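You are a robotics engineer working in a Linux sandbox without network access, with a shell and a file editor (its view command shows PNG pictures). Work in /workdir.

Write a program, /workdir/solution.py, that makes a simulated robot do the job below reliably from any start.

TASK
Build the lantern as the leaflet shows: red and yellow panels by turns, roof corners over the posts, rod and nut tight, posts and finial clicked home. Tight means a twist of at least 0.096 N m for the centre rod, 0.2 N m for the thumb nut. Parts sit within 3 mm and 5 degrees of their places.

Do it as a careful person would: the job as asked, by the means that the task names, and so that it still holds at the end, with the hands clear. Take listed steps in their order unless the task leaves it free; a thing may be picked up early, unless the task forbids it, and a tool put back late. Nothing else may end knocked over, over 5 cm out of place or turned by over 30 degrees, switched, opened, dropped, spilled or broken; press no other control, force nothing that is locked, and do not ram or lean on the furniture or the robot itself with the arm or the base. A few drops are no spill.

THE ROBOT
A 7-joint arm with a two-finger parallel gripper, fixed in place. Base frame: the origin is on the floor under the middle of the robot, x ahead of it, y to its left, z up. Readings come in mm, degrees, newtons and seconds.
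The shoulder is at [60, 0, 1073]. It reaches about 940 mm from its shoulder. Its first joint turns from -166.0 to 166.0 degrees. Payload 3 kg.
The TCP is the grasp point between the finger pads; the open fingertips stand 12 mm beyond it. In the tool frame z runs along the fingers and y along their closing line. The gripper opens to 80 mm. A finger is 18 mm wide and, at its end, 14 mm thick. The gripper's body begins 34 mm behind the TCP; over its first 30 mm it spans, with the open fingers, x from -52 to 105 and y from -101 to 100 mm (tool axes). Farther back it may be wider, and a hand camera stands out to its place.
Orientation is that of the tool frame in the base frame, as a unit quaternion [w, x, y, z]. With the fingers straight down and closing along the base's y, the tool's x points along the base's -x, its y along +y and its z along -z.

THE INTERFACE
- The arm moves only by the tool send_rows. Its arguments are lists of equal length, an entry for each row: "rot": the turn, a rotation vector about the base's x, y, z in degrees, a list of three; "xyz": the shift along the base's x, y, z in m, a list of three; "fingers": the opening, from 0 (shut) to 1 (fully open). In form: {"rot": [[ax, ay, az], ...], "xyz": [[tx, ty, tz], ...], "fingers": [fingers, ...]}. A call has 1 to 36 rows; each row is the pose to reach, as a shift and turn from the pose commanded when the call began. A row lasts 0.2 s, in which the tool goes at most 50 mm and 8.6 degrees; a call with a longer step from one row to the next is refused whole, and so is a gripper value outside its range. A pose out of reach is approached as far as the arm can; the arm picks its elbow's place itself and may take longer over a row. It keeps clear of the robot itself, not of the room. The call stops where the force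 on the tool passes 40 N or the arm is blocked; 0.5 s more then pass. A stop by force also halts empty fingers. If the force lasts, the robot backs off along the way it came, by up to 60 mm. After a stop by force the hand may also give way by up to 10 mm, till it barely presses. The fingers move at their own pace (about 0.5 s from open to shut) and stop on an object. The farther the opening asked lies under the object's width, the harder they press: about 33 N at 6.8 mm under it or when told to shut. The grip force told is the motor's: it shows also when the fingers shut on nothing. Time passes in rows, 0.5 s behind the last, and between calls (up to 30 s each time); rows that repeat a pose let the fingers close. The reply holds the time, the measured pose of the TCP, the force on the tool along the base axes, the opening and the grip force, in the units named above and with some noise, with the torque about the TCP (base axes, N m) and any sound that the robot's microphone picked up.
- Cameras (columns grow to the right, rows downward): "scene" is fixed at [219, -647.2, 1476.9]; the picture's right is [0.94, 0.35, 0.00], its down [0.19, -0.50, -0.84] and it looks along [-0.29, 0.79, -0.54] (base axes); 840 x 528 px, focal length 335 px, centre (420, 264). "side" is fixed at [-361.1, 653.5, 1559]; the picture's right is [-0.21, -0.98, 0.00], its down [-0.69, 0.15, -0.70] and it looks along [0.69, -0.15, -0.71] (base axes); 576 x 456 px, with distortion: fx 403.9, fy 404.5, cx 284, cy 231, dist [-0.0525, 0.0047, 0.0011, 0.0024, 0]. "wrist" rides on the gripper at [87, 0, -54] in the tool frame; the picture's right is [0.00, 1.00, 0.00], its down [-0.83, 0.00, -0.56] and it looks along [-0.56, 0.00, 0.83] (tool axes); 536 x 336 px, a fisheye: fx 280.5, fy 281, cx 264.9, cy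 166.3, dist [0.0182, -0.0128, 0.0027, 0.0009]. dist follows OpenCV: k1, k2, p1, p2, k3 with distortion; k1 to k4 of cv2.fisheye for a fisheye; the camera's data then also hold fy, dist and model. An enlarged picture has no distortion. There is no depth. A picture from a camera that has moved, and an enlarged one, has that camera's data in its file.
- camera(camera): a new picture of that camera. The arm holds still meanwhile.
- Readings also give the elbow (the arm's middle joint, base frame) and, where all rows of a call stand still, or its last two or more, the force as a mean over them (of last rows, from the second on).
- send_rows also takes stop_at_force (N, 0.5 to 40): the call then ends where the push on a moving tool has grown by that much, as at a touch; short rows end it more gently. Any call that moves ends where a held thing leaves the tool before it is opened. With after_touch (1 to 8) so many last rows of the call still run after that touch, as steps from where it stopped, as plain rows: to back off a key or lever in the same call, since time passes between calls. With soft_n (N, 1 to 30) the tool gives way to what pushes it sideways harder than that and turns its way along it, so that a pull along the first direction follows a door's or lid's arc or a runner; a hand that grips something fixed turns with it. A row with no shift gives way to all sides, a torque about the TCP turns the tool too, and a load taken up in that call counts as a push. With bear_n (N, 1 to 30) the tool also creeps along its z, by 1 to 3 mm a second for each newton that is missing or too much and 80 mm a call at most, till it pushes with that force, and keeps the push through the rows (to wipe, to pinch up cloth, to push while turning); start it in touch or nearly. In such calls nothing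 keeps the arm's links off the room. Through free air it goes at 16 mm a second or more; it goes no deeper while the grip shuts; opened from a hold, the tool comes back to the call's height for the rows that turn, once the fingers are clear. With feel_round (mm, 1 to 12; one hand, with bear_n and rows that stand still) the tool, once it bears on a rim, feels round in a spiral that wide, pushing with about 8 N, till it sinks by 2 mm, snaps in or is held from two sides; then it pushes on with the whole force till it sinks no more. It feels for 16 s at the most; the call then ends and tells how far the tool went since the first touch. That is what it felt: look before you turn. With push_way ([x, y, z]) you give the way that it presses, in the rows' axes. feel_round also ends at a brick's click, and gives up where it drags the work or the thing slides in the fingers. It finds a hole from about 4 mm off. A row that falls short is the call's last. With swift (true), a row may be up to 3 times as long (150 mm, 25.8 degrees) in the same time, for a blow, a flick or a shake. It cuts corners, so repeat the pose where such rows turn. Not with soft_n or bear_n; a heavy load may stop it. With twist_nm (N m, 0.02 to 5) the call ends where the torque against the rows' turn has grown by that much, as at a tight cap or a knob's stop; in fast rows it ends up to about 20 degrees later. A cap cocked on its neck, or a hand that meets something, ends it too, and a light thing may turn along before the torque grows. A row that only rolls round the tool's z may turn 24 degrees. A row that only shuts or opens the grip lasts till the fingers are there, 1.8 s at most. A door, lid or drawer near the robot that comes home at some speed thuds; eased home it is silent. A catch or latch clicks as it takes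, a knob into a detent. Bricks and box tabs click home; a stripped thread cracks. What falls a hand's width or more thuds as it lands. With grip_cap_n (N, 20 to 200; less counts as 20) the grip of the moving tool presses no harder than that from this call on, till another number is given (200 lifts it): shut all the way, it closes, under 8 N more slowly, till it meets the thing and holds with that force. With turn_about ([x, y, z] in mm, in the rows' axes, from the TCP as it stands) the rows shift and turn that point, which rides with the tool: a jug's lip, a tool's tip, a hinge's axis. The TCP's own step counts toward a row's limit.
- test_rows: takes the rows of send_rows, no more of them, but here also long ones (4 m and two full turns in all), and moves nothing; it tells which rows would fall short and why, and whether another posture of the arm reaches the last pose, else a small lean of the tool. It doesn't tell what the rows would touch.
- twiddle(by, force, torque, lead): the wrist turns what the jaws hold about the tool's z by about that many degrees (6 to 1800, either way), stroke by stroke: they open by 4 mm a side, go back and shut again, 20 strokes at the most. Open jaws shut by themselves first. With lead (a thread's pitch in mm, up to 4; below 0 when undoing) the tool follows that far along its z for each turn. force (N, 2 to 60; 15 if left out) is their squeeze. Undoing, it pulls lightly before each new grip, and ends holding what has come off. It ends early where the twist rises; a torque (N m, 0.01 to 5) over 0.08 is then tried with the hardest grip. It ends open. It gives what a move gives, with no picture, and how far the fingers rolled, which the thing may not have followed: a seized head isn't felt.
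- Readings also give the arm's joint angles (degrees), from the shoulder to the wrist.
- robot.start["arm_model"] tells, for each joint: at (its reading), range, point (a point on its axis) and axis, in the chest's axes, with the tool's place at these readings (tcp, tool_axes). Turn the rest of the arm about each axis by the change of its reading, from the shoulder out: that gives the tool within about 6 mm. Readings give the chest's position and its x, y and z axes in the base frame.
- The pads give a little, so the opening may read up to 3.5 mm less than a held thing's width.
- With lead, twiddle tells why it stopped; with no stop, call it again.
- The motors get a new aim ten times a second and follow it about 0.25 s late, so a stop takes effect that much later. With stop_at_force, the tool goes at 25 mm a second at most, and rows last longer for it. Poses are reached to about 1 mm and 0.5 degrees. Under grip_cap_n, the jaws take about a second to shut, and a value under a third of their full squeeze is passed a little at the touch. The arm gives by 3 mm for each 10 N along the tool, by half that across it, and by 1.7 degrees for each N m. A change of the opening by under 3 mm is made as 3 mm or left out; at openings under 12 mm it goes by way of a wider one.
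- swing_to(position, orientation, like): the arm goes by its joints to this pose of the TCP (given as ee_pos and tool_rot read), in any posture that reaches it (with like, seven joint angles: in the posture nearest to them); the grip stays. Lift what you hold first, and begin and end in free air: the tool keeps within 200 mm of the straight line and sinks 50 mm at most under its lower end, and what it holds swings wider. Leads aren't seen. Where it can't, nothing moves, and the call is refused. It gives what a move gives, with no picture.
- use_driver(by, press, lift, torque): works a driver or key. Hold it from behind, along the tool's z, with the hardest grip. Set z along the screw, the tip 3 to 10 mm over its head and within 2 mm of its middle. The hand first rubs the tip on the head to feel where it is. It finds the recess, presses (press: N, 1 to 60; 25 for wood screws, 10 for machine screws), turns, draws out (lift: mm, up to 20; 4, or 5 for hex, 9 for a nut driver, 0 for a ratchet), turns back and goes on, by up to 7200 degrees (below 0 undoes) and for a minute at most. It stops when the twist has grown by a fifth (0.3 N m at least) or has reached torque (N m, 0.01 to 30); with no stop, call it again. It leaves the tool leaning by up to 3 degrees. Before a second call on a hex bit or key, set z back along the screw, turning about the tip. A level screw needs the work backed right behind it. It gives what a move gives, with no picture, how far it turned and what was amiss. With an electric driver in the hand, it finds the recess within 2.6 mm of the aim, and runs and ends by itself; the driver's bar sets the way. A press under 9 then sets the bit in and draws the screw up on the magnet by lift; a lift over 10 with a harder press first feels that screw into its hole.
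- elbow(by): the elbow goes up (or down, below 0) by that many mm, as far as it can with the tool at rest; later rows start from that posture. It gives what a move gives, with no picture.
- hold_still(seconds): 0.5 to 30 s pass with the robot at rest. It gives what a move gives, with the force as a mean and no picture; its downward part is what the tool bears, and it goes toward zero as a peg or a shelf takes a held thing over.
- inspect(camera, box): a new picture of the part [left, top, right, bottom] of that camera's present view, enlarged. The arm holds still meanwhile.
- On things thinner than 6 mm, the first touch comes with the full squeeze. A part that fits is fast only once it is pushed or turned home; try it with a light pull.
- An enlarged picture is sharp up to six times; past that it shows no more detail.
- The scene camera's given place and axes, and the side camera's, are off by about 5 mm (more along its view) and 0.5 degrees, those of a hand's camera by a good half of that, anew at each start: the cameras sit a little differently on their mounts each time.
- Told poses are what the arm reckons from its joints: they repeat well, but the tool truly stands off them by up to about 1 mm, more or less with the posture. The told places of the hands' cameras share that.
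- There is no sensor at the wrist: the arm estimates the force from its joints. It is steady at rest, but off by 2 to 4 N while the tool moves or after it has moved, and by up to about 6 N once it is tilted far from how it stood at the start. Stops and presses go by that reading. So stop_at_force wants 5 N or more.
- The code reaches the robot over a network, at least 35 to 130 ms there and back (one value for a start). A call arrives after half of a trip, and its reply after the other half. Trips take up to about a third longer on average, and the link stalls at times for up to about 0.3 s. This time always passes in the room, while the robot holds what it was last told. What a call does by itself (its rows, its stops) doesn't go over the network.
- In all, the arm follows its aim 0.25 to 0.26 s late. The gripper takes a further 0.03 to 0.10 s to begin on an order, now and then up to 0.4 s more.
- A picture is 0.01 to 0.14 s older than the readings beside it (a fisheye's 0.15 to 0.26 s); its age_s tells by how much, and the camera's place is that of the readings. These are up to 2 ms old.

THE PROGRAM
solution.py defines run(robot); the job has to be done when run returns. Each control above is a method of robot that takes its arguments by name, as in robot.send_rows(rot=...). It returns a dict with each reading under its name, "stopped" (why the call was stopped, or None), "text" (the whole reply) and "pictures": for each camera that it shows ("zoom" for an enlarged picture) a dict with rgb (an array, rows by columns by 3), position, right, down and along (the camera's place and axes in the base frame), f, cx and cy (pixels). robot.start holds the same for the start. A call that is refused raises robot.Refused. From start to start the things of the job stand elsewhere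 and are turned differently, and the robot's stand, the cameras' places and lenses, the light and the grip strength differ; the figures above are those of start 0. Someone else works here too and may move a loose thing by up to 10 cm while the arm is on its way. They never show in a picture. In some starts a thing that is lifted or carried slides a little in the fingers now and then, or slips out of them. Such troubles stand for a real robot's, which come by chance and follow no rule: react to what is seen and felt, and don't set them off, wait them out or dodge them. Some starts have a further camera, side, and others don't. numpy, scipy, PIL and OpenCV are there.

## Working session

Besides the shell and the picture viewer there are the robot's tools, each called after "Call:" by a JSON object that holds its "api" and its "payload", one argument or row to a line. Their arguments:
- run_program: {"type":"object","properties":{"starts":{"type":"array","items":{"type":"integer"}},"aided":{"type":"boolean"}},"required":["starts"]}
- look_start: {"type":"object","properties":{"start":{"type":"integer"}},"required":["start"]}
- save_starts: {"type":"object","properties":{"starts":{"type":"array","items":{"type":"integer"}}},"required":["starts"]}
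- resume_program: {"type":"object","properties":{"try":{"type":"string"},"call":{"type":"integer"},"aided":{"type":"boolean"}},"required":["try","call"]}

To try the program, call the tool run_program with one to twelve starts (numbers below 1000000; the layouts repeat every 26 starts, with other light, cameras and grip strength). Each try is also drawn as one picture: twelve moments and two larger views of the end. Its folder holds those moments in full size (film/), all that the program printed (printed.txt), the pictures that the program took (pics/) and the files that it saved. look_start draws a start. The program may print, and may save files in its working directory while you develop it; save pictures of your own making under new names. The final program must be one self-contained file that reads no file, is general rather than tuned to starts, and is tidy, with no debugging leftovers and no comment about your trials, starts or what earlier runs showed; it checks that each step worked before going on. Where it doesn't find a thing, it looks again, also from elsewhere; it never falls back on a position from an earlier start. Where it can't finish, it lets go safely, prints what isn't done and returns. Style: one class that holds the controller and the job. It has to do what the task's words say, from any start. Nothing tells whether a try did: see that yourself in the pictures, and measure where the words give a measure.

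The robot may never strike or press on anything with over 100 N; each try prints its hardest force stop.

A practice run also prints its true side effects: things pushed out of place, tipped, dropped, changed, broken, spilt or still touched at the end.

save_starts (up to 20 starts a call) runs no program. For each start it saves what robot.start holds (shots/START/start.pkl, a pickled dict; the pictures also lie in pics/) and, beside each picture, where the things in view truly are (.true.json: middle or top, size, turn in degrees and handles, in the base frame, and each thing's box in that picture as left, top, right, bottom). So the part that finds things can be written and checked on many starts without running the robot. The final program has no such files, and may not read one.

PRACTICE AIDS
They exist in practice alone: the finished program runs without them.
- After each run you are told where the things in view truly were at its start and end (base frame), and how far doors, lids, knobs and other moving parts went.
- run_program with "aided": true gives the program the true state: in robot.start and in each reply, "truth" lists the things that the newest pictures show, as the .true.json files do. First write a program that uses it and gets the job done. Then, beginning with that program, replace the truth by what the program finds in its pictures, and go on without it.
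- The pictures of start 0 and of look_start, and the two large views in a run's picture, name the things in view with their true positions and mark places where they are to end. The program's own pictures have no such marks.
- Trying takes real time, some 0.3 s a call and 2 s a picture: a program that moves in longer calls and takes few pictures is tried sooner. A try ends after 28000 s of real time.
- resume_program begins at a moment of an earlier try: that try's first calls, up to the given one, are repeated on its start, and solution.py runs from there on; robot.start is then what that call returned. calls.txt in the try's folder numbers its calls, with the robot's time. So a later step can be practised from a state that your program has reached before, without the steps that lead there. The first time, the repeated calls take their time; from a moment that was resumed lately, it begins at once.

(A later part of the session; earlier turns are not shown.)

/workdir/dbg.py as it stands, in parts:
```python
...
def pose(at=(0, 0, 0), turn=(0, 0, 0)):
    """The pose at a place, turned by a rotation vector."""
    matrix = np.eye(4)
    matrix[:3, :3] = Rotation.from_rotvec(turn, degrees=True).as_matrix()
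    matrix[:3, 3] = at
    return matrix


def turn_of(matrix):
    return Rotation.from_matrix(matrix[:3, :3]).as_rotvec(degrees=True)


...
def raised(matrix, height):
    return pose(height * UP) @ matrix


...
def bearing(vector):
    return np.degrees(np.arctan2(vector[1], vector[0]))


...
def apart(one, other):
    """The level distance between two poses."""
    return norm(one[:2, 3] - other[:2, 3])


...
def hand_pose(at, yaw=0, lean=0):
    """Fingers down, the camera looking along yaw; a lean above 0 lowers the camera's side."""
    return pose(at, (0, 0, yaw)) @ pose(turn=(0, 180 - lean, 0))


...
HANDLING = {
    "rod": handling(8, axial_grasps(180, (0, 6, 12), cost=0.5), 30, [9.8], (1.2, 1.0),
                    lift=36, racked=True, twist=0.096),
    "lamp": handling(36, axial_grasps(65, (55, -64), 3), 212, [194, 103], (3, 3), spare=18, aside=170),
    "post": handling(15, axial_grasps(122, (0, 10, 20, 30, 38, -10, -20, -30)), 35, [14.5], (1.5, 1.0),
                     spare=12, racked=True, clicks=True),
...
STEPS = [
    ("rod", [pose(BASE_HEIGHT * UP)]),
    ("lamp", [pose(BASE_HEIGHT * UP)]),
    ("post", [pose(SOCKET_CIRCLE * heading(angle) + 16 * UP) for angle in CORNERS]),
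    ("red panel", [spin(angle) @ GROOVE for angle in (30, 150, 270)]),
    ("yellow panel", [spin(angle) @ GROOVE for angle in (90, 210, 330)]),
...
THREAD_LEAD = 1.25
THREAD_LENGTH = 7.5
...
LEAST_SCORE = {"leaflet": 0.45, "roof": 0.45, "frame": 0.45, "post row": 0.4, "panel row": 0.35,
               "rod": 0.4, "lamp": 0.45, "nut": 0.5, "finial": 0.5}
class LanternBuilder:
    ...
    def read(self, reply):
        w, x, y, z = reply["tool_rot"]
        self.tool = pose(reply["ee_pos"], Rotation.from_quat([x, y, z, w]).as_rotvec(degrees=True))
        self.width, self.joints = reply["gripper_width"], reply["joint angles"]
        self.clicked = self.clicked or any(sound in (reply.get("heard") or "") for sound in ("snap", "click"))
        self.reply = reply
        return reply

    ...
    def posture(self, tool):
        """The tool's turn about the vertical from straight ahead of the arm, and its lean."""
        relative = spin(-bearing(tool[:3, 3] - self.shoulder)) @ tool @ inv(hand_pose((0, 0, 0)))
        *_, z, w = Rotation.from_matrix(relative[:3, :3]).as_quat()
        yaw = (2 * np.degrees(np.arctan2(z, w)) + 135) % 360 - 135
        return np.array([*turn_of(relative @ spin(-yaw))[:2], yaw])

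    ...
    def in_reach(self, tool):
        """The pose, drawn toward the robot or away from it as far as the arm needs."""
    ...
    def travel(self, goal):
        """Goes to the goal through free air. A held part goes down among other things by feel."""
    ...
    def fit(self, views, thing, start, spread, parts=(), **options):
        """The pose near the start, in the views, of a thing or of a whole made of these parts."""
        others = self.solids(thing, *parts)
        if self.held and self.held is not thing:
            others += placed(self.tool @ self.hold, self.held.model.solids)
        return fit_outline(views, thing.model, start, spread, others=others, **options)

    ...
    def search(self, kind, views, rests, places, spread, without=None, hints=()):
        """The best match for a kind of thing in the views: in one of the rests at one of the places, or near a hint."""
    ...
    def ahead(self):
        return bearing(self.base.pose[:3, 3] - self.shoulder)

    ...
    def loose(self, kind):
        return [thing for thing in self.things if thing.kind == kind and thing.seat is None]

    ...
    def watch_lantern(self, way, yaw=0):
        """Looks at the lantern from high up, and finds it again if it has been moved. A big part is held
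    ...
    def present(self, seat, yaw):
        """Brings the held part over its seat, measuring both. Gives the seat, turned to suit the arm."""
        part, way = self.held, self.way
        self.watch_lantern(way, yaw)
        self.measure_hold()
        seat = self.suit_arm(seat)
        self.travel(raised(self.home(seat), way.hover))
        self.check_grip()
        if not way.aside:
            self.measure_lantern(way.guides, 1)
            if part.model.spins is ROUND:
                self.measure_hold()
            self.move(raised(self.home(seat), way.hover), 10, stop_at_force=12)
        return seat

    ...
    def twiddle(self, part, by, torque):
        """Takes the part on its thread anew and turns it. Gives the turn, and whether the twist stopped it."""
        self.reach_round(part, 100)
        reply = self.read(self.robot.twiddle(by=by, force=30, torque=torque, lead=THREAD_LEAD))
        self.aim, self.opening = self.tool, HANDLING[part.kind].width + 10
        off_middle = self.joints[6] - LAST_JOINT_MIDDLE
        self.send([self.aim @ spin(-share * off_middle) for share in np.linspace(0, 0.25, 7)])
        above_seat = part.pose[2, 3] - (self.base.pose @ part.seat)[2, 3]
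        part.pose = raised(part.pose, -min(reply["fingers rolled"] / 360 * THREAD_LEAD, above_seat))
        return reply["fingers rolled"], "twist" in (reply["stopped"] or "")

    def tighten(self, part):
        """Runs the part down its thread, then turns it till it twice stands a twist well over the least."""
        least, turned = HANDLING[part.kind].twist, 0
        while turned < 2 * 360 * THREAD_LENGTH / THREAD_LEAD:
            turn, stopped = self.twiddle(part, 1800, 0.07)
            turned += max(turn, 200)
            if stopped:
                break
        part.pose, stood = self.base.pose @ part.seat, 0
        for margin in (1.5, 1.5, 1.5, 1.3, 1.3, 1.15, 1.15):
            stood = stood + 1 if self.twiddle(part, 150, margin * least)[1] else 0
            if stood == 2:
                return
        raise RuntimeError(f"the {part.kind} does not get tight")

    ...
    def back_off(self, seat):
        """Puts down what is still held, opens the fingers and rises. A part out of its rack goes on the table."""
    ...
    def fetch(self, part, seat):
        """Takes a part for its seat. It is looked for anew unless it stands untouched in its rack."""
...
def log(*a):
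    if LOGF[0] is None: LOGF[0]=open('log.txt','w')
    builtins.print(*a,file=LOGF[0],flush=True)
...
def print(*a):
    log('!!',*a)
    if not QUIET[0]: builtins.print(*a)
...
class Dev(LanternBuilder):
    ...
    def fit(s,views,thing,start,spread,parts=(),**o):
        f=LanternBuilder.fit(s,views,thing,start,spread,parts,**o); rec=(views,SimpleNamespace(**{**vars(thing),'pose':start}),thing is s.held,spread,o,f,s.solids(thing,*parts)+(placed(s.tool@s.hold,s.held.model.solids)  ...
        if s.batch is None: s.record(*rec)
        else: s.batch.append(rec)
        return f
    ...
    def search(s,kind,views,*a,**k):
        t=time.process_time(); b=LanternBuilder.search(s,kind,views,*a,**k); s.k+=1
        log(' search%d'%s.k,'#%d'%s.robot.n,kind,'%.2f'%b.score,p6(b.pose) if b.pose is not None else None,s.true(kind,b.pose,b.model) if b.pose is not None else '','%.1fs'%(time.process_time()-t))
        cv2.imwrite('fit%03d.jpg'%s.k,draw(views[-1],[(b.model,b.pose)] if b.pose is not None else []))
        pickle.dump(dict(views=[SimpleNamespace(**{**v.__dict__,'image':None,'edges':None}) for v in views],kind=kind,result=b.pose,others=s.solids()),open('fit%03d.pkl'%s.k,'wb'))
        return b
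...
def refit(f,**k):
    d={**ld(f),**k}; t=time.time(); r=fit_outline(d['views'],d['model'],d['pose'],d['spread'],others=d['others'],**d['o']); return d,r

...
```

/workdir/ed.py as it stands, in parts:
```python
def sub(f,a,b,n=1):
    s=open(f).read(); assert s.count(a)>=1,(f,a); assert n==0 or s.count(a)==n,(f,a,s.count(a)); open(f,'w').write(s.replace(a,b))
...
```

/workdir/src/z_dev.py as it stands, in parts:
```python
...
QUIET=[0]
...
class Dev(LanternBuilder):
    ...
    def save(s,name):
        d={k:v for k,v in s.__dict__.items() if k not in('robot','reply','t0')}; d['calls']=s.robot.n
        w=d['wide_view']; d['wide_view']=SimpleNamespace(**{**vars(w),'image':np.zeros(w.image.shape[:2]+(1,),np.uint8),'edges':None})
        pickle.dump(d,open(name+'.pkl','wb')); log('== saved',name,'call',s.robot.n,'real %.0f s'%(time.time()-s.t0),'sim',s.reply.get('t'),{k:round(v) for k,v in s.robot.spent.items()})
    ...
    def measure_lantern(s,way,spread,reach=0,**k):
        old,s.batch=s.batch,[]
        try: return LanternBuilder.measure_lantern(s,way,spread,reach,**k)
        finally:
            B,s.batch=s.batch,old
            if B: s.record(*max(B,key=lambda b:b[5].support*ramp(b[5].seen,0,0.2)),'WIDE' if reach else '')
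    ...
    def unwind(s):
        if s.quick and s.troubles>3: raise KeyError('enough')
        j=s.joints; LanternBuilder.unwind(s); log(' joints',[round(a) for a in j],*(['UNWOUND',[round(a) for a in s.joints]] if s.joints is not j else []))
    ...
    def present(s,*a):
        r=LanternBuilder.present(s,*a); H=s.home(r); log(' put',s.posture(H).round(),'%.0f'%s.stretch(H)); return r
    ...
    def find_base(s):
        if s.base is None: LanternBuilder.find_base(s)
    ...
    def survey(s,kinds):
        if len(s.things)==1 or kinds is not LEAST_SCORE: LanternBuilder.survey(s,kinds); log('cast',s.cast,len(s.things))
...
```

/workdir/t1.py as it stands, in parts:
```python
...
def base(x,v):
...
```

```bash
cd /workdir && sed -n '284,305p' runs/048_start80/log.txt | cut -c1-200; grep -h "twiddle" runs/048_start{82,75,78}/log.txt | cut -c1-150 | sed "s/'force': 30, //; s/, 'lead': 1.25//; s/the twist at the wrist.*/TW/; s/twiddle //; s/fingers rolled//" ; grep twiddle runs/048_start80/trace.txt | cut -c1-150; sed -n '186,198p;209,216p;282,292p' runs/048_start82/log.txt | cut -c1-200
```

```text
 fit122 #617 lantern q=0.96 seen 0.15 d [0.0 -0.1 -0.1 | 0.0 0.0 -0.0]  true-fit [-0.8  0.3 -0.1] tilt 0/0.0 yaw -49
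 fit123 #618 roof q=0.93 seen 0.79 d [-0.9 -0.0 0.2 | 0.1 -0.1 6.3]  true-fit [ 0.2  0.4 -0. ] tilt 0/0.2 yaw -53
 ROOF TURN -3.7 true -4.0
 fit124 #626 lantern q=0.94 seen 0.15 d [-0.2 0.2 0.0 | 0.0 0.0 0.1]  true-fit [-0.6  0.1 -0.1] tilt 0/0.0 yaw -49
 fit125 #627 roof q=0.95 seen 0.79 d [-0.5 -0.2 0.2 | 0.1 -0.1 -9.2]  true-fit [-0.1 -0.6  0. ] tilt 0/0.2 yaw -48
 ROOF TURN 0.8 true 1.0
   #631 twiddle {'by': 1800, 'force': 30, 'torque': 0.07, 'lead': 1.25}: fingers rolled: 205.0 / strokes: 6 / stopped: the twist at the wrist rose to the torque asked for
   #634 twiddle {'by': 150, 'force': 30, 'torque': 0.30000000000000004, 'lead': 1.25}: fingers rolled: 38.0 / strokes: 2 / stopped: the twist at the wrist rose to the torque asked for
   #637 twiddle {'by': 150, 'force': 30, 'torque': 0.30000000000000004, 'lead': 1.25}: fingers rolled: 12.0 / strokes: 2 / stopped: the twist at the wrist rose to the torque asked for
 lows 10.5>10.0 3.3>7.0
 fit126 #640 nut q=0.67 seen 0.79 d [-0.2 -0.1 -0.3 | -0.0 0.0 -0.0]  true-fit [-0.5  0.3  0.3] tilt 0/0.0 yaw -115
 fit127 #642 lantern q=0.95 seen 0.15 d [0.1 0.1 -0.0 | 0.0 0.0 0.0]  true-fit [-0.7  0.1 -0.1] tilt 0/0.0 yaw -49
 fit128 #643 roof q=0.95 seen 0.79 d [-0.6 -0.2 0.2 | 0.1 -0.1 5.6]  true-fit [-0.1 -0.6 -0. ] tilt 0/0.2 yaw -48
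 ROOF TURN 0.6 true 1.0
== saved step18 call 643 real 1741 s sim 1393.7 {'send_rows': 878, 'camera': 8, 'inspect': 85, 'test_rows': 60, 'twiddle': 520}
--- step 18 finial at [0.0 0.0 224.3 | 0.0 0.0 0.0]
 joints [32, -28, 27, 145, 10, 49, 19]
 search129 #647 finial 0.58 [40.7 656.8 756.7 | -20.4 81.2 23.0] true-fit [-1.1 -0.6  0.3] tilt 81/83.0 yaw -83 1.7s
 fit130 #647 finial q=0.69 seen 0.95 d [-0.0 0.0 -0.1 | 0.0 -0.0 -0.2] settle 0 of 0.69 0.73 0.52 0.60 0.54 0.37 0.31 true-fit [-1.1 -0.6  0.4] tilt 81/83.0 yaw -83
 plan finial H pick [ 31.  17. -62.] 659 tests 1 0.3s
 fit131 #650 finial q=0.68 seen 0.82 d [-0.3 -0.2 0.0 | 0.0 -0.0 -0.6]  true-fit [-0.9 -0.2  0.3] tilt 81/83.0 yaw -83
 picked #654 w 21.4 g 32
   #54 {'by': 1800, 'torque': 0.07}: : 911.0 / strokes: 8
   #58 {'by': 1800, 'torque': 0.07}: : 1008.0 / strokes: 8 / stopped: TW
   #61 {'by': 150, 'torque': 0.14400000000000002}: : 12.0 / strokes: 2 / stopped: the twist at the wr
   #64 {'by': 150, 'torque': 0.14400000000000002}: : 2.0 / strokes: 2 / stopped: the twist at the wri
== saved step02 call 67 real 314 s sim 315.4 {'send_rows': 72, 'camera': 4, 'inspect': 10, 'test_rows': 15, 'twiddle': 129}
== saved step03 call 104 real 379 s sim 378.3 {'send_rows': 129, 'camera': 4, 'inspect': 15, 'test_rows': 16, 'twiddle': 129}
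== saved step04 call 135 real 434 s sim 426.9 {'send_rows': 173, 'camera': 4, 'inspect': 21, 'test_rows': 18, 'twiddle': 129}
== saved step05 call 166 real 493 s sim 476.7 {'send_rows': 215, 'camera': 4, 'inspect': 26, 'test_rows': 23, 'twiddle': 129}
== saved step06 call 197 real 553 s sim 527.1 {'send_rows': 259, 'camera': 4, 'inspect': 32, 'test_rows': 25, 'twiddle': 129}
== saved step07 call 226 real 598 s sim 572.9 {'send_rows': 293, 'camera': 4, 'inspect': 37, 'test_rows': 27, 'twiddle': 129}
== saved step08 call 259 real 654 s sim 630.2 {'send_rows': 330, 'camera': 4, 'inspect': 42, 'test_rows': 30, 'twiddle': 129}
== saved step09 call 292 real 714 s sim 688.4 {'send_rows': 367, 'camera': 4, 'inspect': 47, 'test_rows': 34, 'twiddle': 129}
== saved step10 call 320 real 764 s sim 734.2 {'send_rows': 409, 'camera': 4, 'inspect': 51, 'test_rows': 36, 'twiddle': 129}
== saved step11 call 347 real 811 s sim 778.8 {'send_rows': 448, 'camera': 4, 'inspect': 55, 'test_rows': 37, 'twiddle': 129}
== saved step12 call 383 real 865 s sim 833.3 {'send_rows': 495, 'camera': 4, 'inspect': 59, 'test_rows': 38, 'twiddle': 129}
== saved step13 call 412 real 920 s sim 880.9 {'send_rows': 542, 'camera': 4, 'inspect': 63, 'test_rows': 40, 'twiddle': 129}
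== saved step14 call 536 real 1131 s sim 1047.1 {'send_rows': 740, 'camera': 4, 'inspect': 70, 'test_rows': 43, 'twiddle': 129}
== saved step15 call 566 real 1189 s sim 1095.5 {'send_rows': 791, 'camera': 4, 'inspect': 74, 'test_rows': 44, 'twiddle': 129}
== saved step16 call 603 real 1254 s sim 1155.4 {'send_rows': 843, 'camera': 6, 'inspect': 77, 'test_rows': 47, 'twiddle': 129}
== saved step17 call 685 real 1417 s sim 1263.6 {'send_rows': 990, 'camera': 8, 'inspect': 82, 'test_rows': 50, 'twiddle': 129}
   #759 {'by': 1800, 'torque': 0.07}: : 921.0 / strokes: 8
   #763 {'by': 1800, 'torque': 0.07}: : 500.0 / strokes: 9
   #766 {'by': 1800, 'torque': 0.07}: : 436.0 / strokes: 5 / stopped: TW
   #769 {'by': 150, 'torque': 0.30000000000000004}: : 85.0 / strokes: 3 / stopped: the twist at the w
   #772 {'by': 150, 'torque': 0.30000000000000004}: : 1.0 / strokes: 2 / stopped: the twist at the wr
== saved step18 call 778 real 2041 s sim 1617.2 {'send_rows': 1149, 'camera': 8, 'inspect': 96, 'test_rows': 53, 'twiddle': 565}
== saved end call 808 real 2082 s sim 1660.2 {'send_rows': 1177, 'camera': 8, 'inspect': 100, 'test_rows': 55, 'twiddle': 565}
   #53 {'by': 1800, 'torque': 0.07}: : 1100.0 / strokes: 7
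   #57 {'by': 1800, 'torque': 0.07}: : 795.0 / strokes: 7 / stopped: TW
   #60 {'by': 150, 'torque': 0.14400000000000002}: : 150.0 / strokes: 2
   #63 {'by': 150, 'torque': 0.14400000000000002}: : 150.0 / strokes: 3
   #66 {'by': 150, 'torque': 0.14400000000000002}: : 121.0 / strokes: 4 / stopped: the twist at the w
   #69 {'by': 150, 'torque': 0.12480000000000001}: : 13.0 / strokes: 2 / stopped: the twist at the wr
== saved step02 call 72 real 360 s sim 356.1 {'send_rows': 82, 'camera': 4, 'inspect': 10, 'test_rows': 16, 'twiddle': 156}
== saved step03 call 131 real 462 s sim 459.8 {'send_rows': 171, 'camera': 4, 'inspect': 16, 'test_rows': 18, 'twiddle': 156, 'swing_to': 1}
== saved step04 call 162 real 529 s sim 514.1 {'send_rows': 216, 'camera': 4, 'inspect': 22, 'test_rows': 23, 'twiddle': 156, 'swing_to': 1}
== saved step05 call 193 real 592 s sim 567.2 {'send_rows': 258, 'camera': 4, 'inspect': 27, 'test_rows': 28, 'twiddle': 156, 'swing_to': 1}
== saved step06 call 225 real 654 s sim 620.7 {'send_rows': 298, 'camera': 4, 'inspect': 32, 'test_rows': 32, 'twiddle': 156, 'swing_to': 1}
== saved step07 call 256 real 716 s sim 676.9 {'send_rows': 337, 'camera': 4, 'inspect': 37, 'test_rows': 37, 'twiddle': 156, 'swing_to': 1}
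== saved step08 call 288 real 779 s sim 732.7 {'send_rows': 376, 'camera': 4, 'inspect': 42, 'test_rows': 42, 'twiddle': 156, 'swing_to': 1}
== saved step09 call 321 real 836 s sim 788.7 {'send_rows': 414, 'camera': 4, 'inspect': 47, 'test_rows': 46, 'twiddle': 156, 'swing_to': 1}
== saved step10 call 350 real 893 s sim 837.8 {'send_rows': 457, 'camera': 4, 'inspect': 51, 'test_rows': 50, 'twiddle': 156, 'swing_to': 1}
== saved step11 call 380 real 957 s sim 886.3 {'send_rows': 507, 'camera': 4, 'inspect': 54, 'test_rows': 56, 'twiddle': 156, 'swing_to': 1}
== saved step12 call 410 real 1011 s sim 932.6 {'send_rows': 553, 'camera': 4, 'inspect': 58, 'test_rows': 57, 'twiddle': 156, 'swing_to': 1}
== saved step13 call 458 real 1099 s sim 1002.0 {'send_rows': 628, 'camera': 4, 'inspect': 62, 'test_rows': 62, 'twiddle': 156, 'swing_to': 1}
== saved step14 call 488 real 1155 s sim 1047.3 {'send_rows': 677, 'camera': 4, 'inspect': 66, 'test_rows': 63, 'twiddle': 156, 'swing_to': 1}
== saved step15 call 519 real 1219 s sim 1099.8 {'send_rows': 727, 'camera': 4, 'inspect': 70, 'test_rows': 69, 'twiddle': 156, 'swing_to': 1}
== saved step16 call 556 real 1272 s sim 1159.3 {'send_rows': 767, 'camera': 6, 'inspect': 72, 'test_rows': 71, 'twiddle': 156, 'swing_to': 1}
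== saved step17 call 595 real 1327 s sim 1216.2 {'send_rows': 810, 'camera': 8, 'inspect': 77, 'test_rows': 73, 'twiddle': 156, 'swing_to': 1}
   #703 {'by': 1800, 'torque': 0.07}: : 659.0 / strokes: 8
   #706 {'by': 1800, 'torque': 0.07}: : 900.0 / strokes: 6
   #710 {'by': 1800, 'torque': 0.07}: : 321.0 / strokes: 8 / stopped: TW
   #713 {'by': 150, 'torque': 0.30000000000000004}: : 65.0 / strokes: 2 / stopped: the twist at the w
   #716 {'by': 150, 'torque': 0.30000000000000004}: : 17.0 / strokes: 2 / stopped: the twist at the w
== saved step18 call 722 real 1956 s sim 1615.2 {'send_rows': 973, 'camera': 8, 'inspect': 90, 'test_rows': 78, 'twiddle': 581, 'swing_to': 1}
== saved end call 751 real 2002 s sim 1662.4 {'send_rows': 1002, 'camera': 8, 'inspect': 94, 'test_rows': 81, 'twiddle': 581, 'swing_to': 1}
   #54 {'by': 1800, 'torque': 0.07}: : 910.0 / strokes: 11
   #58 {'by': 1800, 'torque': 0.07}: : 740.0 / strokes: 9
   #62 {'by': 1800, 'torque': 0.07}: : 255.0 / strokes: 4 / stopped: TW
   #65 {'by': 150, 'torque': 0.14400000000000002}: : 2.0 / strokes: 2 / stopped: the twist at the wri
   #68 {'by': 150, 'torque': 0.14400000000000002}: : 150.0 / strokes: 3
   #71 {'by': 150, 'torque': 0.14400000000000002}: : 150.0 / strokes: 3
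   #74 {'by': 150, 'torque': 0.12480000000000001}: : 16.0 / strokes: 2 / stopped: the twist at the wr
   #77 {'by': 150, 'torque': 0.12480000000000001}: : 18.0 / strokes: 2 / stopped: the twist at the wr
== saved step02 call 80 real 404 s sim 408.1 {'send_rows': 88, 'camera': 4, 'inspect': 10, 'test_rows': 16, 'twiddle': 188}
== saved step03 call 112 real 457 s sim 466.7 {'send_rows': 133, 'camera': 4, 'inspect': 15, 'test_rows': 17, 'twiddle': 188}
== saved step04 call 145 real 515 s sim 516.1 {'send_rows': 179, 'camera': 4, 'inspect': 20, 'test_rows': 19, 'twiddle': 188}
== saved step05 call 174 real 564 s sim 560.4 {'send_rows': 217, 'camera': 4, 'inspect': 26, 'test_rows': 21, 'twiddle': 188}
== saved step06 call 205 real 621 s sim 612.6 {'send_rows': 256, 'camera': 4, 'inspect': 31, 'test_rows': 26, 'twiddle': 188}
== saved step07 call 233 real 664 s sim 656.4 {'send_rows': 289, 'camera': 4, 'inspect': 36, 'test_rows': 27, 'twiddle': 188}
== saved step08 call 266 real 729 s sim 716.5 {'send_rows': 332, 'camera': 4, 'inspect': 41, 'test_rows': 32, 'twiddle': 188}
== saved step09 call 296 real 784 s sim 772.5 {'send_rows': 367, 'camera': 6, 'inspect': 45, 'test_rows': 35, 'twiddle': 188}
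== saved step10 call 334 real 842 s sim 829.8 {'send_rows': 418, 'camera': 6, 'inspect': 49, 'test_rows': 37, 'twiddle': 188}
== saved step11 call 425 real 988 s sim 947.3 {'send_rows': 556, 'camera': 6, 'inspect': 53, 'test_rows': 38, 'twiddle': 188}
== saved step12 call 454 real 1043 s sim 993.5 {'send_rows': 604, 'camera': 6, 'inspect': 57, 'test_rows': 40, 'twiddle': 188}
== saved step13 call 484 real 1105 s sim 1044.8 {'send_rows': 653, 'camera': 6, 'inspect': 61, 'test_rows': 44, 'twiddle': 188}
== saved step14 call 512 real 1160 s sim 1089.6 {'send_rows': 700, 'camera': 6, 'inspect': 65, 'test_rows': 46, 'twiddle': 188}
== saved step15 call 542 real 1217 s sim 1142.5 {'send_rows': 749, 'camera': 6, 'inspect': 69, 'test_rows': 47, 'twiddle': 188, 'swing_to': 1}
== saved step16 call 574 real 1265 s sim 1197.1 {'send_rows': 785, 'camera': 8, 'inspect': 71, 'test_rows': 50, 'twiddle': 188, 'swing_to': 1}
== saved step17 call 650 real 1385 s sim 1321.3 {'send_rows': 883, 'camera': 9, 'inspect': 81, 'test_rows': 51, 'twiddle': 188, 'swing_to': 1}
   #702 {'by': 1800, 'torque': 0.07}: : 950.0 / strokes: 6
   #706 {'by': 1800, 'torque': 0.07}: : 930.0 / strokes: 6
   #710 {'by': 1800, 'torque': 0.07}: : 32.0 / strokes: 2 / stopped: TW
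   #713 {'by': 150, 'torque': 0.30000000000000004}: : 37.0 / strokes: 2 / stopped: the twist at the w
   #716 {'by': 150, 'torque': 0.30000000000000004}: : 2.0 / strokes: 2 / stopped: the twist at the wr
== saved step18 call 722 real 1833 s sim 1599.0 {'send_rows': 990, 'camera': 9, 'inspect': 89, 'test_rows': 53, 'twiddle': 514, 'swing_to': 1}
== saved end call 756 real 1894 s sim 1653.4 {'send_rows': 1034, 'camera': 9, 'inspect': 94, 'test_rows': 56, 'twiddle': 514, 'swing_to': 1}
53 twiddle t198.1 [408.3, 455.2, 957.1] w14.4 g0 F[0.3, 0.0, -1.0] J[41, 12, 12, 120, -3, 47, 103] {'by': 1800, 'force': 30, 'torque': 0.07, 'lead': 1
57 twiddle t261.8 [408.6, 454.5, 953.6] w14.4 g0 F[1.3, -0.3, -0.5] J[23, 14, 31, 121, -9, 47, -54] {'by': 1800, 'force': 30, 'torque': 0.07, 'lead': 
60 twiddle t276.9 [408.0, 455.6, 954.1] w14.4 g0 F[0.1, -0.3, -1.6] J[20, 15, 34, 120, -11, 48, -78] {'by': 150, 'force': 30, 'torque': 0.144000000000
63 twiddle t291.4 [408.6, 455.2, 954.0] w14.4 g0 F[0.0, -1.0, -0.8] J[20, 15, 34, 120, -12, 48, -81] {'by': 150, 'force': 30, 'torque': 0.144000000000
589 twiddle t1189.2 [408.8, 456.3, 967.0] w42.2 g0 F[-1.3, -1.9, -2.2] J[69, 12, -17, 120, 4, 49, -28] {'by': 1800, 'force': 30, 'torque': 0.07, 'lead
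592 twiddle t1201.5 [408.5, 455.6, 962.1] w45.1 g0 F[1.4, -0.7, -1.4] J[55, 12, -3, 120, 1, 48, 50] {'by': 150, 'force': 30, 'torque': 0.3000000000000
595 twiddle t1215.6 [408.6, 455.5, 961.6] w42.2 g0 F[-0.2, -0.2, -2.2] J[44, 12, 9, 120, -2, 48, 52] {'by': 150, 'force': 30, 'torque': 0.300000000000
598 twiddle t1229.6 [409.1, 455.4, 962.2] w45.1 g0 F[-1.2, -1.9, -1.7] J[42, 12, 11, 120, -3, 48, 52] {'by': 150, 'force': 30, 'torque': 0.30000000000
601 twiddle t1243.7 [408.9, 455.5, 962.1] w45.1 g0 F[1.1, -0.5, -0.7] J[40, 12, 13, 120, -3, 48, 52] {'by': 150, 'force': 30, 'torque': 0.26, 'lead': 
604 twiddle t1257.5 [408.7, 455.6, 962.4] w42.2 g0 F[1.0, -1.6, -1.1] J[39, 12, 14, 120, -4, 48, 53] {'by': 150, 'force': 30, 'torque': 0.26, 'lead': 
607 twiddle t1271.2 [408.9, 455.4, 961.4] w45.4 g0 F[0.1, -1.2, -1.1] J[38, 12, 15, 120, -4, 48, 53] {'by': 150, 'force': 30, 'torque': 0.229999999999
610 twiddle t1285.1 [408.9, 455.5, 961.8] w45.1 g0 F[0.8, 0.2, -1.4] J[37, 12, 16, 120, -5, 48, 53] {'by': 150, 'force': 30, 'torque': 0.2299999999999
631 twiddle t1352.9 [408.5, 455.7, 961.9] w42.2 g0 F[1.3, -1.7, -1.1] J[40, 12, 14, 120, -5, 48, -33] {'by': 1800, 'force': 30, 'torque': 0.07, 'lead'
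634 twiddle t1371.5 [408.5, 455.6, 962.5] w45.4 g0 F[-0.3, -1.0, -1.1] J[33, 12, 20, 120, -6, 48, -84] {'by': 150, 'force': 30, 'torque': 0.3000000000
637 twiddle t1386.0 [408.4, 455.7, 962.3] w44.2 g0 F[-0.7, -0.8, -0.7] J[33, 12, 20, 120, -6, 48, -77] {'by': 150, 'force': 30, 'torque': 0.3000000000
 fit81 #387 yellow panel q=0.86 seen 0.59 d [-0.9 2.4 0.0 | -0.2 0.2 -0.1]  true-fit [0.4 0.2 0.7] tilt 0/0.2 yaw -135
 picked #391 w 4.0 g 30
 fit82 #394 lantern q=0.92 seen 0.57 d [0.9 -1.1 0.3 | 0.0 0.0 -0.1]  true-fit [-0.9  2.3  0.7] tilt 0/0.0 yaw -52
 fit83 #396 yellow panel held q=0.98 seen 0.76 d [-0.4 0.6 0.2 | -0.3 -0.5 -0.2] foot [-1.4  1.   0.6] first 0.98 true-fit [0.1 0.5 1.1] tilt 39/38.4 yaw -124
 fit84 #401 lantern q=0.74 seen 0.13 d [-1.1 1.2 -0.0 | 0.0 0.0 -0.1]  true-fit [0.2 1.1 0.7] tilt 0/0.0 yaw -52
 put [-19. -14. -54.] 486
 entered #406 gate 15 at [0. 0.] calls 4 12.3>12.3
 lows 4.0>3.5 -4.5>-0.3 -0.3>0.0
 fit85 #412 yellow panel q=1.00 seen 0.19 d [-0.0 0.0 0.1 | -0.1 -0.0 -0.4]  true-fit [ 0.  -0.1  0.6] tilt 0/0.1 yaw -172
== saved step13 call 412 real 920 s sim 880.9 {'send_rows': 542, 'camera': 4, 'inspect': 63, 'test_rows': 40, 'twiddle': 129}
--- step 13 yellow panel at [58.5 -33.8 16.0 | 0.0 0.0 60.0]
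 joints [61, 18, 2, 120, -38, 34, 86]
 plan yellow panel H pick [ 10. -22.  24.] 528 tests 1 0.0s
 fit91 #518 yellow panel held q=0.96 seen 0.65 d [-0.5 0.1 -0.6 | 0.0 0.2 -0.1] foot [-0.1 -0.  -0.7] first 0.96 true-fit [1.  0.2 0.1] tilt 39/39.0 yaw -89
 fit92 #523 lantern q=0.86 seen 0.13 d [-1.7 1.3 0.0 | 0.0 0.0 -0.1]  true-fit [0.7 0.4 0.6] tilt 0/0.0 yaw -52
 put [  7. -23.  18.] 418
 entered #530 gate 15 at [0. 0.] calls 6 12.3>11.1
 lows 4.0>3.5 -4.5>0.1 0.1>0.1
 fit93 #536 yellow panel q=0.97 seen 0.18 d [-0.1 -0.0 -0.3 | 0.2 0.0 -0.6]  true-fit [0.3 0.5 0.9] tilt 0/0.2 yaw -113
== saved step14 call 536 real 1131 s sim 1047.1 {'send_rows': 740, 'camera': 4, 'inspect': 70, 'test_rows': 43, 'twiddle': 129}
--- step 14 yellow panel at [-58.5 -33.8 16.0 | 0.0 0.0 -60.0]
 fit123 #716 nut held q=0.66 seen 0.73 d [2.0 0.1 1.9 | 0.0 -16.4 -0.0] foot [-1.9  0.1  1.2] first 0.51 true-fit [ 0.8 -0.3  2.3] tilt 2/1.7 yaw 113
 fit124 #719 lantern q=0.92 seen 0.41 d [-0.4 -0.0 -0.1 | 0.0 0.0 -0.0]  true-fit [-1.3  0.3  0.5] tilt 0/0.0 yaw -52
 fit125 #720 nut held q=0.72 seen 0.74 d [0.7 0.1 -0.5 | 0.0 -0.2 0.0] foot [ 0.6  0.  -0.5] first 0.72 true-fit [-0.3  1.9  1.6] tilt 2/0.1 yaw -140
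 put [-10. -13. 142.] 444
 entered #727 gate 22 at [0. 0.] calls 6 19.3>19.0
 fit126 #736 lantern q=0.94 seen 0.14 d [0.4 -1.2 -0.1 | 0.0 0.0 4.9]  true-fit [-0.7  1.5  0.6] tilt 0/0.0 yaw -52
 fit127 #737 roof q=0.97 seen 0.78 d [0.3 1.0 0.2 | -0.1 -0.1 5.0]  true-fit [-1.   1.5  0.7] tilt 0/0.1 yaw 123
 ROOF TURN -5.0 true -5.0
 fit128 #745 lantern q=0.93 seen 0.15 d [-0.2 0.3 -0.1 | 0.0 0.0 0.1]  true-fit [-0.5  1.2  0.6] tilt 0/0.0 yaw -52
 fit129 #746 roof q=0.93 seen 0.79 d [0.5 1.1 0.2 | -0.1 -0.1 8.4]  true-fit [-1.   1.   0.7] tilt 0/0.1 yaw 132
 ROOF TURN 3.4 true 4.0
```

```bash
cd /workdir && cat > t22.py <<'EOF'
import re,glob,numpy as np,collections
R=collections.defaultdict(list); bad=[]
for f in sorted(glob.glob('runs/04[2348]_start*/log.txt'))+sorted(glob.glob('runs/039_start*/log.txt')):
    L=open(f).read().split('\n'); kind=None
    for i,l in enumerate(L):
        m=re.match(r'--- step \d+ (.*) at',l)
        if m: kind=m.group(1).split()[-1]
        m=re.match(r' fit(\d+) #\d+ lantern q=(\S+) seen (\S+) d \[(.*?)\|(.*?)\]',l)
        if not m or 'WIDE' in l: continue
        nxt=L[i+1] if i+1<len(L) else ''; prev=L[i-1]
        role='lookout' if prev.startswith(' picked') or prev.startswith(' joints') and 'held' in nxt else 'close' if ' held ' in prev or nxt.startswith(' put') else 'other'
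        d=np.array(m.group(4).split(),float); t=re.search(r'true-fit \[(.*?)\]',l); t=np.array(t.group(1).split(),float) if t else np.full(3,np.nan)
        q=float(m.group(2)); R[kind,role].append((q,np.hypot(*d[:2]),np.hypot(*t[:2])))
        if role=='close' and q<0.5: bad.append((f.split('/')[1],int(m.group(1)),kind,q,float(m.group(3)),t))
for k,v in sorted(R.items()):
    v=np.array(v); ok=v[:,0]>0.5
    if k[1]!='other': print(k,len(v),'fail',(~ok).sum(),'d med/90',np.percentile(v[ok,1],[50,90]).round(1),'err med/90',np.nanpercentile(v[ok,2],[50,90]).round(1))
for b in bad: print(b)
EOF
python3 t22.py; grep -n "def fit_outline" -A62 src/c_sight.py
```

```text
('finial', 'close') 24 fail 0 d med/90 [0.4 1.1] err med/90 [0.7 1.5]
('finial', 'lookout') 24 fail 0 d med/90 [0.7 1.3] err med/90 [0.9 1.2]
('frame', 'lookout') 30 fail 0 d med/90 [0.5 1. ] err med/90 [0.9 1.6]
('lamp', 'lookout') 36 fail 0 d med/90 [0.6 1. ] err med/90 [1.  2.1]
('nut', 'close') 46 fail 0 d med/90 [0.4 0.8] err med/90 [1.  1.7]
('nut', 'lookout') 44 fail 0 d med/90 [0.7 1.4] err med/90 [1.1 2.7]
('panel', 'close') 188 fail 2 d med/90 [0.6 1.5] err med/90 [0.7 1.2]
('panel', 'lookout') 196 fail 0 d med/90 [0.7 1.6] err med/90 [0.8 2.1]
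('post', 'close') 197 fail 0 d med/90 [0.6 1.5] err med/90 [0.7 1.3]
('post', 'lookout') 197 fail 0 d med/90 [0.5 1.5] err med/90 [0.7 1.8]
('rod', 'close') 33 fail 0 d med/90 [0.6 0.8] err med/90 [0.6 1.4]
('rod', 'lookout') 36 fail 0 d med/90 [0.5 1.2] err med/90 [0.8 1.7]
('roof', 'lookout') 30 fail 0 d med/90 [0.8 1.6] err med/90 [1.3 3.4]
('048_start82', 89, 'panel', 0.21, 0.13, array([-0.9,  2.5,  0.6]))
('039_start33', 85, 'panel', 0.26, 0.13, array([ 2. , -1.2,  0.5]))
135:def fit_outline(views, model, start, spread, about=None, others=(), mount_spread=(0,) * 6):
136-    """Moves a model until its outline lies on the edges that the views show.
137-
138-    spread: how far off the start may be, as a shift and a turn in the axes of the pose `about`.
139-    others: solids that may hide it. mount_spread: the same for the camera on its mount.
140-    Gives the pose, the share of the outline that is seen, the share of that which lies on edges
141-    (support), and the camera's correction."""
142-    about = pose(start[:3, 3]) if about is None else about
143-    ways = np.diag(np.array([*spread, *mount_spread], float))
144-    ways = ways[ways.any(1)]
145-
146-    def where(state):
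147-        return about @ pose(state[:3], state[3:6]) @ inv(about) @ start
148-
149-    def shown(state, view, points):
150-        mount = view.camera @ pose(state[6:9], state[9:]) @ inv(view.camera)
151-        return project(view, moved(inv(mount) @ where(state), points))
152-
153-    def sights_at(state):
154-        """For each view: the pixels of the visible outline, its normals, and how each way moves it."""
155-        sights, part = [], where(state)
156-        for view in views:
157-            eye = view.camera[:3, 3]
158-            edges = outline(model, moved(inv(part), eye))
159-            edges = edges[within(view, shown(state, view, edges[:, :3]))]
160-            edges = edges[~hidden(eye, moved(part, edges[:, :3]), [*placed(part, model.solids), *view.hand, *others])]
161-            if len(edges):
162-                pixels, anchors = shown(state, view, edges[:, :3]), shown(state, view, edges[:, 6:])
163-                normals = unit(shown(state, view, edges[:, :3] + 0.2 * edges[:, 3:6]) - pixels)[:, ::-1] * (-1, 1)
164-                motion = np.array([(shown(state + way / 100, view, edges[:, 6:]) - anchors) * 100 for way in ways])
165-                sights.append((view, pixels, normals, motion))
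166-        return sights if sum(len(sight[1]) for sight in sights) >= 12 else []
167-
168-    def polished(move):
169-        """The move refined by robust least squares, and the share of the outline that then lies on edges."""
170-        for reach in (4, 3):
171-            sights = sights_at(move @ ways)
172-            if not sights:
173-                return move, 0.0
174-            slopes = np.hstack([(motion * normals).sum(2) for *_, normals, motion in sights])
175-            miss, trust = np.hstack([nearest_edges(*sight[:3], reach) for sight in sights])
176-            step = np.zeros(len(ways))
177-            for _ in range(6):
178-                weighted = slopes * trust / (1 + (miss - step @ slopes) ** 2) ** 2 / 4
179-                step = np.linalg.solve(weighted @ slopes.T + np.eye(len(ways)), weighted @ miss - move)
180-            move = move + step
181-        return move, importance(sights) @ ((np.abs(miss - step @ slopes) < 1.2) & (trust > 0.3))
182-
183-    sights = sights_at(np.zeros(12))
184-    tries = [polished(move) for move in [np.zeros(len(ways)), *rough_matches(sights, len(ways))[:4]]] if sights else []
185-    move, _ = max(tries, key=lambda entry: entry[1] - 0.004 * entry[0] @ entry[0], default=(np.zeros(len(ways)), 0))
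186-    move, support = polished(move)
187-    state = move @ ways
188-    seen = max((len(sight[1]) for sight in sights), default=0) / len(outline(model, 1000 * heading(0)))
189-    return SimpleNamespace(pose=where(state), support=support, seen=seen, mount=pose(state[6:9], state[9:]))
190-
191-
192-def colour_cloud(maps, places):
193-    """The points in space, over the places, at which the views agree in showing the colour; the surest mostly first."""
194-    ball = 4 * np.vstack([np.eye(3), -np.eye(3)])
195-    layers = [places + height * UP for height in range(2, 250, 4)]
196-    points = np.vstack([layer[colour_share(maps, layer[:, None]) > 0.3] for layer in layers])
197-    share = colour_share(maps, points[:, None] + ball) + np.random.default_rng(0).uniform(0, 0.35, len(points))
```

```bash
cd /workdir && cat > t23.py <<'EOF'
from dbg import *
import builtins
for f in ('runs/048_start82/fit089.pkl','runs/039_start33/fit085.pkl'):
    for sp in (1,2,3):
        try:
            d,r=refit(f,spread=(sp,sp,.5,0,0,.7*sp)); builtins.print(f,sp,'%.2f'%r.support,(r.pose-d['pose'])[:3,3].round(1),turn_of(r.pose@inv(d['pose'])).round(1))
        except Exception as e: builtins.print(f,repr(e))
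EOF
python3 t23.py; grep -E "fit(83|84|85|86) " runs/039_start33/log.txt | cut -c1-160
```

```text
runs/048_start82/fit089.pkl 1 0.21 [0. 0. 0.] [0.  0.  0.1]
runs/048_start82/fit089.pkl 2 0.92 [-1.8  2.3  0. ] [ 0.  0. -0.]
runs/048_start82/fit089.pkl 3 0.90 [-1.8  2.3 -0. ] [ 0.  0. -0.]
runs/039_start33/fit085.pkl 1 0.26 [ 0.  -0.2  0. ] [ 0.  0. -0.]
runs/039_start33/fit085.pkl 2 0.86 [ 2.4 -1.3  0. ] [ 0.   0.  -0.1]
runs/039_start33/fit085.pkl 3 0.85 [ 2.4 -1.4  0. ] [ 0.   0.  -0.1]
 fit83 #428 lantern q=0.90 seen 0.50 d [-2.2 1.4 -0.3 | 0.0 0.0 0.1]  true-fit [ 2.  -1.4  0.5] tilt 0/0.0 yaw 32
 fit84 #430 yellow panel held q=0.93 seen 0.67 d [1.1 -0.6 -2.0 | -0.1 0.7 -0.4] foot [ 2.5 -0.7 -2.5] first 0.93 true-fit [-0.9 -0.5  0.7] tilt 39/39.9 yaw -14
 fit85 #435 lantern q=0.26 seen 0.13 d [0.0 -0.2 0.0 | 0.0 0.0 -0.0]  true-fit [ 2.  -1.2  0.5] tilt 0/0.0 yaw 32
 fit86 #487 yellow panel q=0.91 seen 0.18 d [0.0 -0.1 0.3 | 0.5 0.2 0.4]  true-fit [0.9 0.2 0.2] tilt 0/0.6 yaw -148
```

```bash
cd /workdir && python3 - <<'EOF'
import re,glob
for l in open('runs/048_start75/trace.txt'):
    n=int(l.split()[0])
    if 78<=n<=131: print(n,re.search(r'\[.*?\]',l).group(0),re.search(r'J\[.*?\]',l).group(0))
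EOF
```

```text
80 [736.6, 26.5, 863.7] J[27, 36, -25, 110, 142, 25, -138]
82 [737.9, 26.9, 844.1] J[27, 38, -26, 110, 144, 27, -139]
83 [736.9, 26.7, 813.9] J[27, 42, -26, 109, 147, 29, -140]
84 [736.9, 26.8, 814.0] J[27, 42, -26, 109, 147, 29, -140]
85 [737.4, 26.4, 843.6] J[28, 38, -26, 110, 144, 27, -138]
86 [593.8, 204.0, 1126.8] J[58, 15, -40, 93, 4, 90, -22]
90 [524.0, 363.2, 1126.6] J[109, -21, -64, 137, 51, 0, -74]
91 [524.4, 364.1, 1050.9] J[132, -36, -84, 139, 47, -15, -82]
92 [524.4, 364.4, 1040.2] J[134, -38, -86, 140, 46, -17, -82]
93 [524.4, 364.3, 1040.3] J[134, -38, -86, 140, 46, -17, -82]
94 [523.6, 363.9, 1039.1] J[134, -38, -86, 140, 46, -17, -82]
95 [524.4, 364.3, 1040.0] J[134, -38, -86, 140, 46, -17, -82]
96 [523.8, 364.2, 1039.6] J[134, -38, -86, 140, 46, -17, -82]
97 [524.0, 364.3, 1030.8] J[135, -40, -88, 140, 45, -19, -83]
98 [523.3, 364.2, 949.0] J[144, -55, -100, 141, 33, -30, -85]
99 [524.4, 364.5, 949.1] J[144, -56, -99, 140, 34, -30, -87]
100 [524.0, 364.6, 949.1] J[144, -56, -99, 140, 34, -30, -87]
101 [523.4, 363.1, 947.7] J[144, -56, -99, 141, 34, -30, -87]
102 [524.4, 364.9, 949.4] J[144, -56, -99, 140, 34, -30, -87]
103 [524.6, 364.8, 939.9] J[145, -57, -100, 140, 33, -31, -87]
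104 [524.5, 364.1, 875.9] J[156, -52, -123, 140, -4, -33, -52]
105 [523.9, 364.3, 1051.0] J[129, -31, -92, 144, 0, -13, -38]
106 [375.0, 247.1, 1169.8] J[64, -35, -21, 136, -13, 72, 12]
107 [374.9, 247.5, 1169.7] J[37, -32, 1, 137, 0, 70, 0]
108 [348.5, 370.6, 1126.3] J[46, -7, 8, 116, -4, 85, -19]
112 [523.5, 364.3, 1126.5] J[60, -8, -18, 132, 79, 15, -92]
113 [524.2, 363.7, 1051.2] J[59, -1, -19, 132, 102, 18, -116]
114 [524.5, 364.0, 1040.7] J[59, 0, -19, 132, 105, 18, -118]
115 [524.3, 363.8, 1039.6] J[59, 0, -19, 131, 105, 19, -119]
116 [524.3, 363.8, 1039.6] J[59, 0, -19, 131, 105, 19, -119]
117 [523.7, 364.8, 1040.5] J[59, 0, -19, 131, 105, 18, -118]
118 [524.6, 363.8, 1039.2] J[59, 1, -19, 131, 105, 19, -119]
119 [524.6, 363.9, 1030.8] J[59, 2, -19, 131, 108, 19, -121]
120 [524.9, 363.8, 949.4] J[61, 12, -23, 131, 123, 27, -136]
121 [523.8, 363.4, 949.1] J[61, 11, -23, 131, 124, 27, -136]
122 [524.8, 364.4, 948.4] J[61, 12, -23, 131, 124, 27, -136]
123 [524.0, 363.7, 949.0] J[61, 11, -23, 131, 124, 26, -136]
124 [524.4, 365.3, 949.2] J[61, 12, -23, 130, 124, 26, -136]
125 [524.7, 364.7, 939.4] J[60, 13, -23, 130, 125, 28, -138]
126 [524.7, 364.7, 843.7] J[59, 26, -23, 128, 136, 37, -148]
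127 [525.0, 364.7, 839.4] J[58, 27, -22, 128, 136, 38, -148]
128 [524.0, 364.2, 839.6] J[59, 27, -23, 128, 137, 38, -148]
129 [524.1, 364.2, 839.6] J[59, 27, -23, 128, 137, 38, -148]
130 [523.9, 365.0, 889.4] J[59, 20, -23, 130, 132, 33, -144]
```

```bash
cd /workdir && cat ed.py && python3 - <<'EOF'
from ed import *
sub(J,'''            self.measure_lantern(way.guides, 1)
''','''            if not self.measure_lantern(way.guides, 1):
                self.measure_lantern(way.guides, 2.5)
''')
sub(F,'''        least, turned = HANDLING[part.kind].twist, 0
        while turned < 2 * 360 * THREAD_LENGTH / THREAD_LEAD:
            turn, stopped = self.twiddle(part, 1800, 0.07)
            turned += max(turn, 200)
            if stopped:
                break
''','''        least, whole, turned = HANDLING[part.kind].twist, 360 * THREAD_LENGTH / THREAD_LEAD, 0
        while turned < 2 * whole:
            turn, stopped = self.twiddle(part, 1800, 0.07)
            turned += max(turn, 200)
            if stopped and (turned > 0.8 * whole or turn < 60):
                break
''')
EOF
cat >> src/z_dev.py <<'EOF'

def redrops(kinds,n):
    def job(b):
        b.find_base(); b.survey(LEAST_SCORE); b.spots+=[pose(r.pose[:3,3],(0,0,b.ahead())) for r in b.loose("roof")]; QUIET[0]=1
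        rng=np.random.default_rng(int(b.base.pose[0,3]*100)); kind=kinds[rng.integers(len(kinds))]; out=[kind]
        seat=dict(STEPS)[kind][0]; part=min(b.loose(kind),key=lambda t:apart(t.pose,pose(b.shoulder))); b.fetch(part,seat); first=raised(part.pose@inv(b.hold),80)
        for k in range(n):
            b.troubles=0; log('--- step',k,'DROP'); mode=rng.random()
            try:
                if k: b.unwind(); b.travel(b.in_reach(hand_pose(first[:3,3],bearing(first[:3,3]-b.shoulder)+20,b.posture(b.aim)[1]*-1)))
                if mode<0.4: b.watch_lantern(b.way)
                b.drop=1; b.present(seat,0)
            except RuntimeError as e: print('first',e); b.back_off(seat)
            b.drop=0
            for attempt in range(1,6):
                b.troubles=attempt; b.save('try%d_%d'%(k,attempt))
                try: b.unwind(); b.fetch(part,seat); print('RECOVERED',attempt); out.append(attempt); break
                except (RuntimeError,b.robot.Refused) as e: print('Trying again',e); b.back_off(seat); last=str(e)
            else: out.append(last); break
        builtins.print(out)
    return job
EOF
bash mk.sh 'devrun(robot,None,redrops(["rod"],3))'
```

```text
def sub(f,a,b,n=1):
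    s=open(f).read(); assert s.count(a)>=1,(f,a); assert n==0 or s.count(a)==n,(f,a,s.count(a)); open(f,'w').write(s.replace(a,b))
def between(f,a,b,new):
    s=open(f).read(); i=s.index(a); j=s.index(b,i) if b else len(s); open(f,'w').write(s[:i]+new+s[j:])
A='src/a_geo.py'; J='src/e_job.py'; F='src/f_steps.py'; H='src/b2_handling.py'; D='src/d_class.py'; S='src/b_shapes.py'; C='src/c_sight.py'; Z='src/z_dev.py'
```

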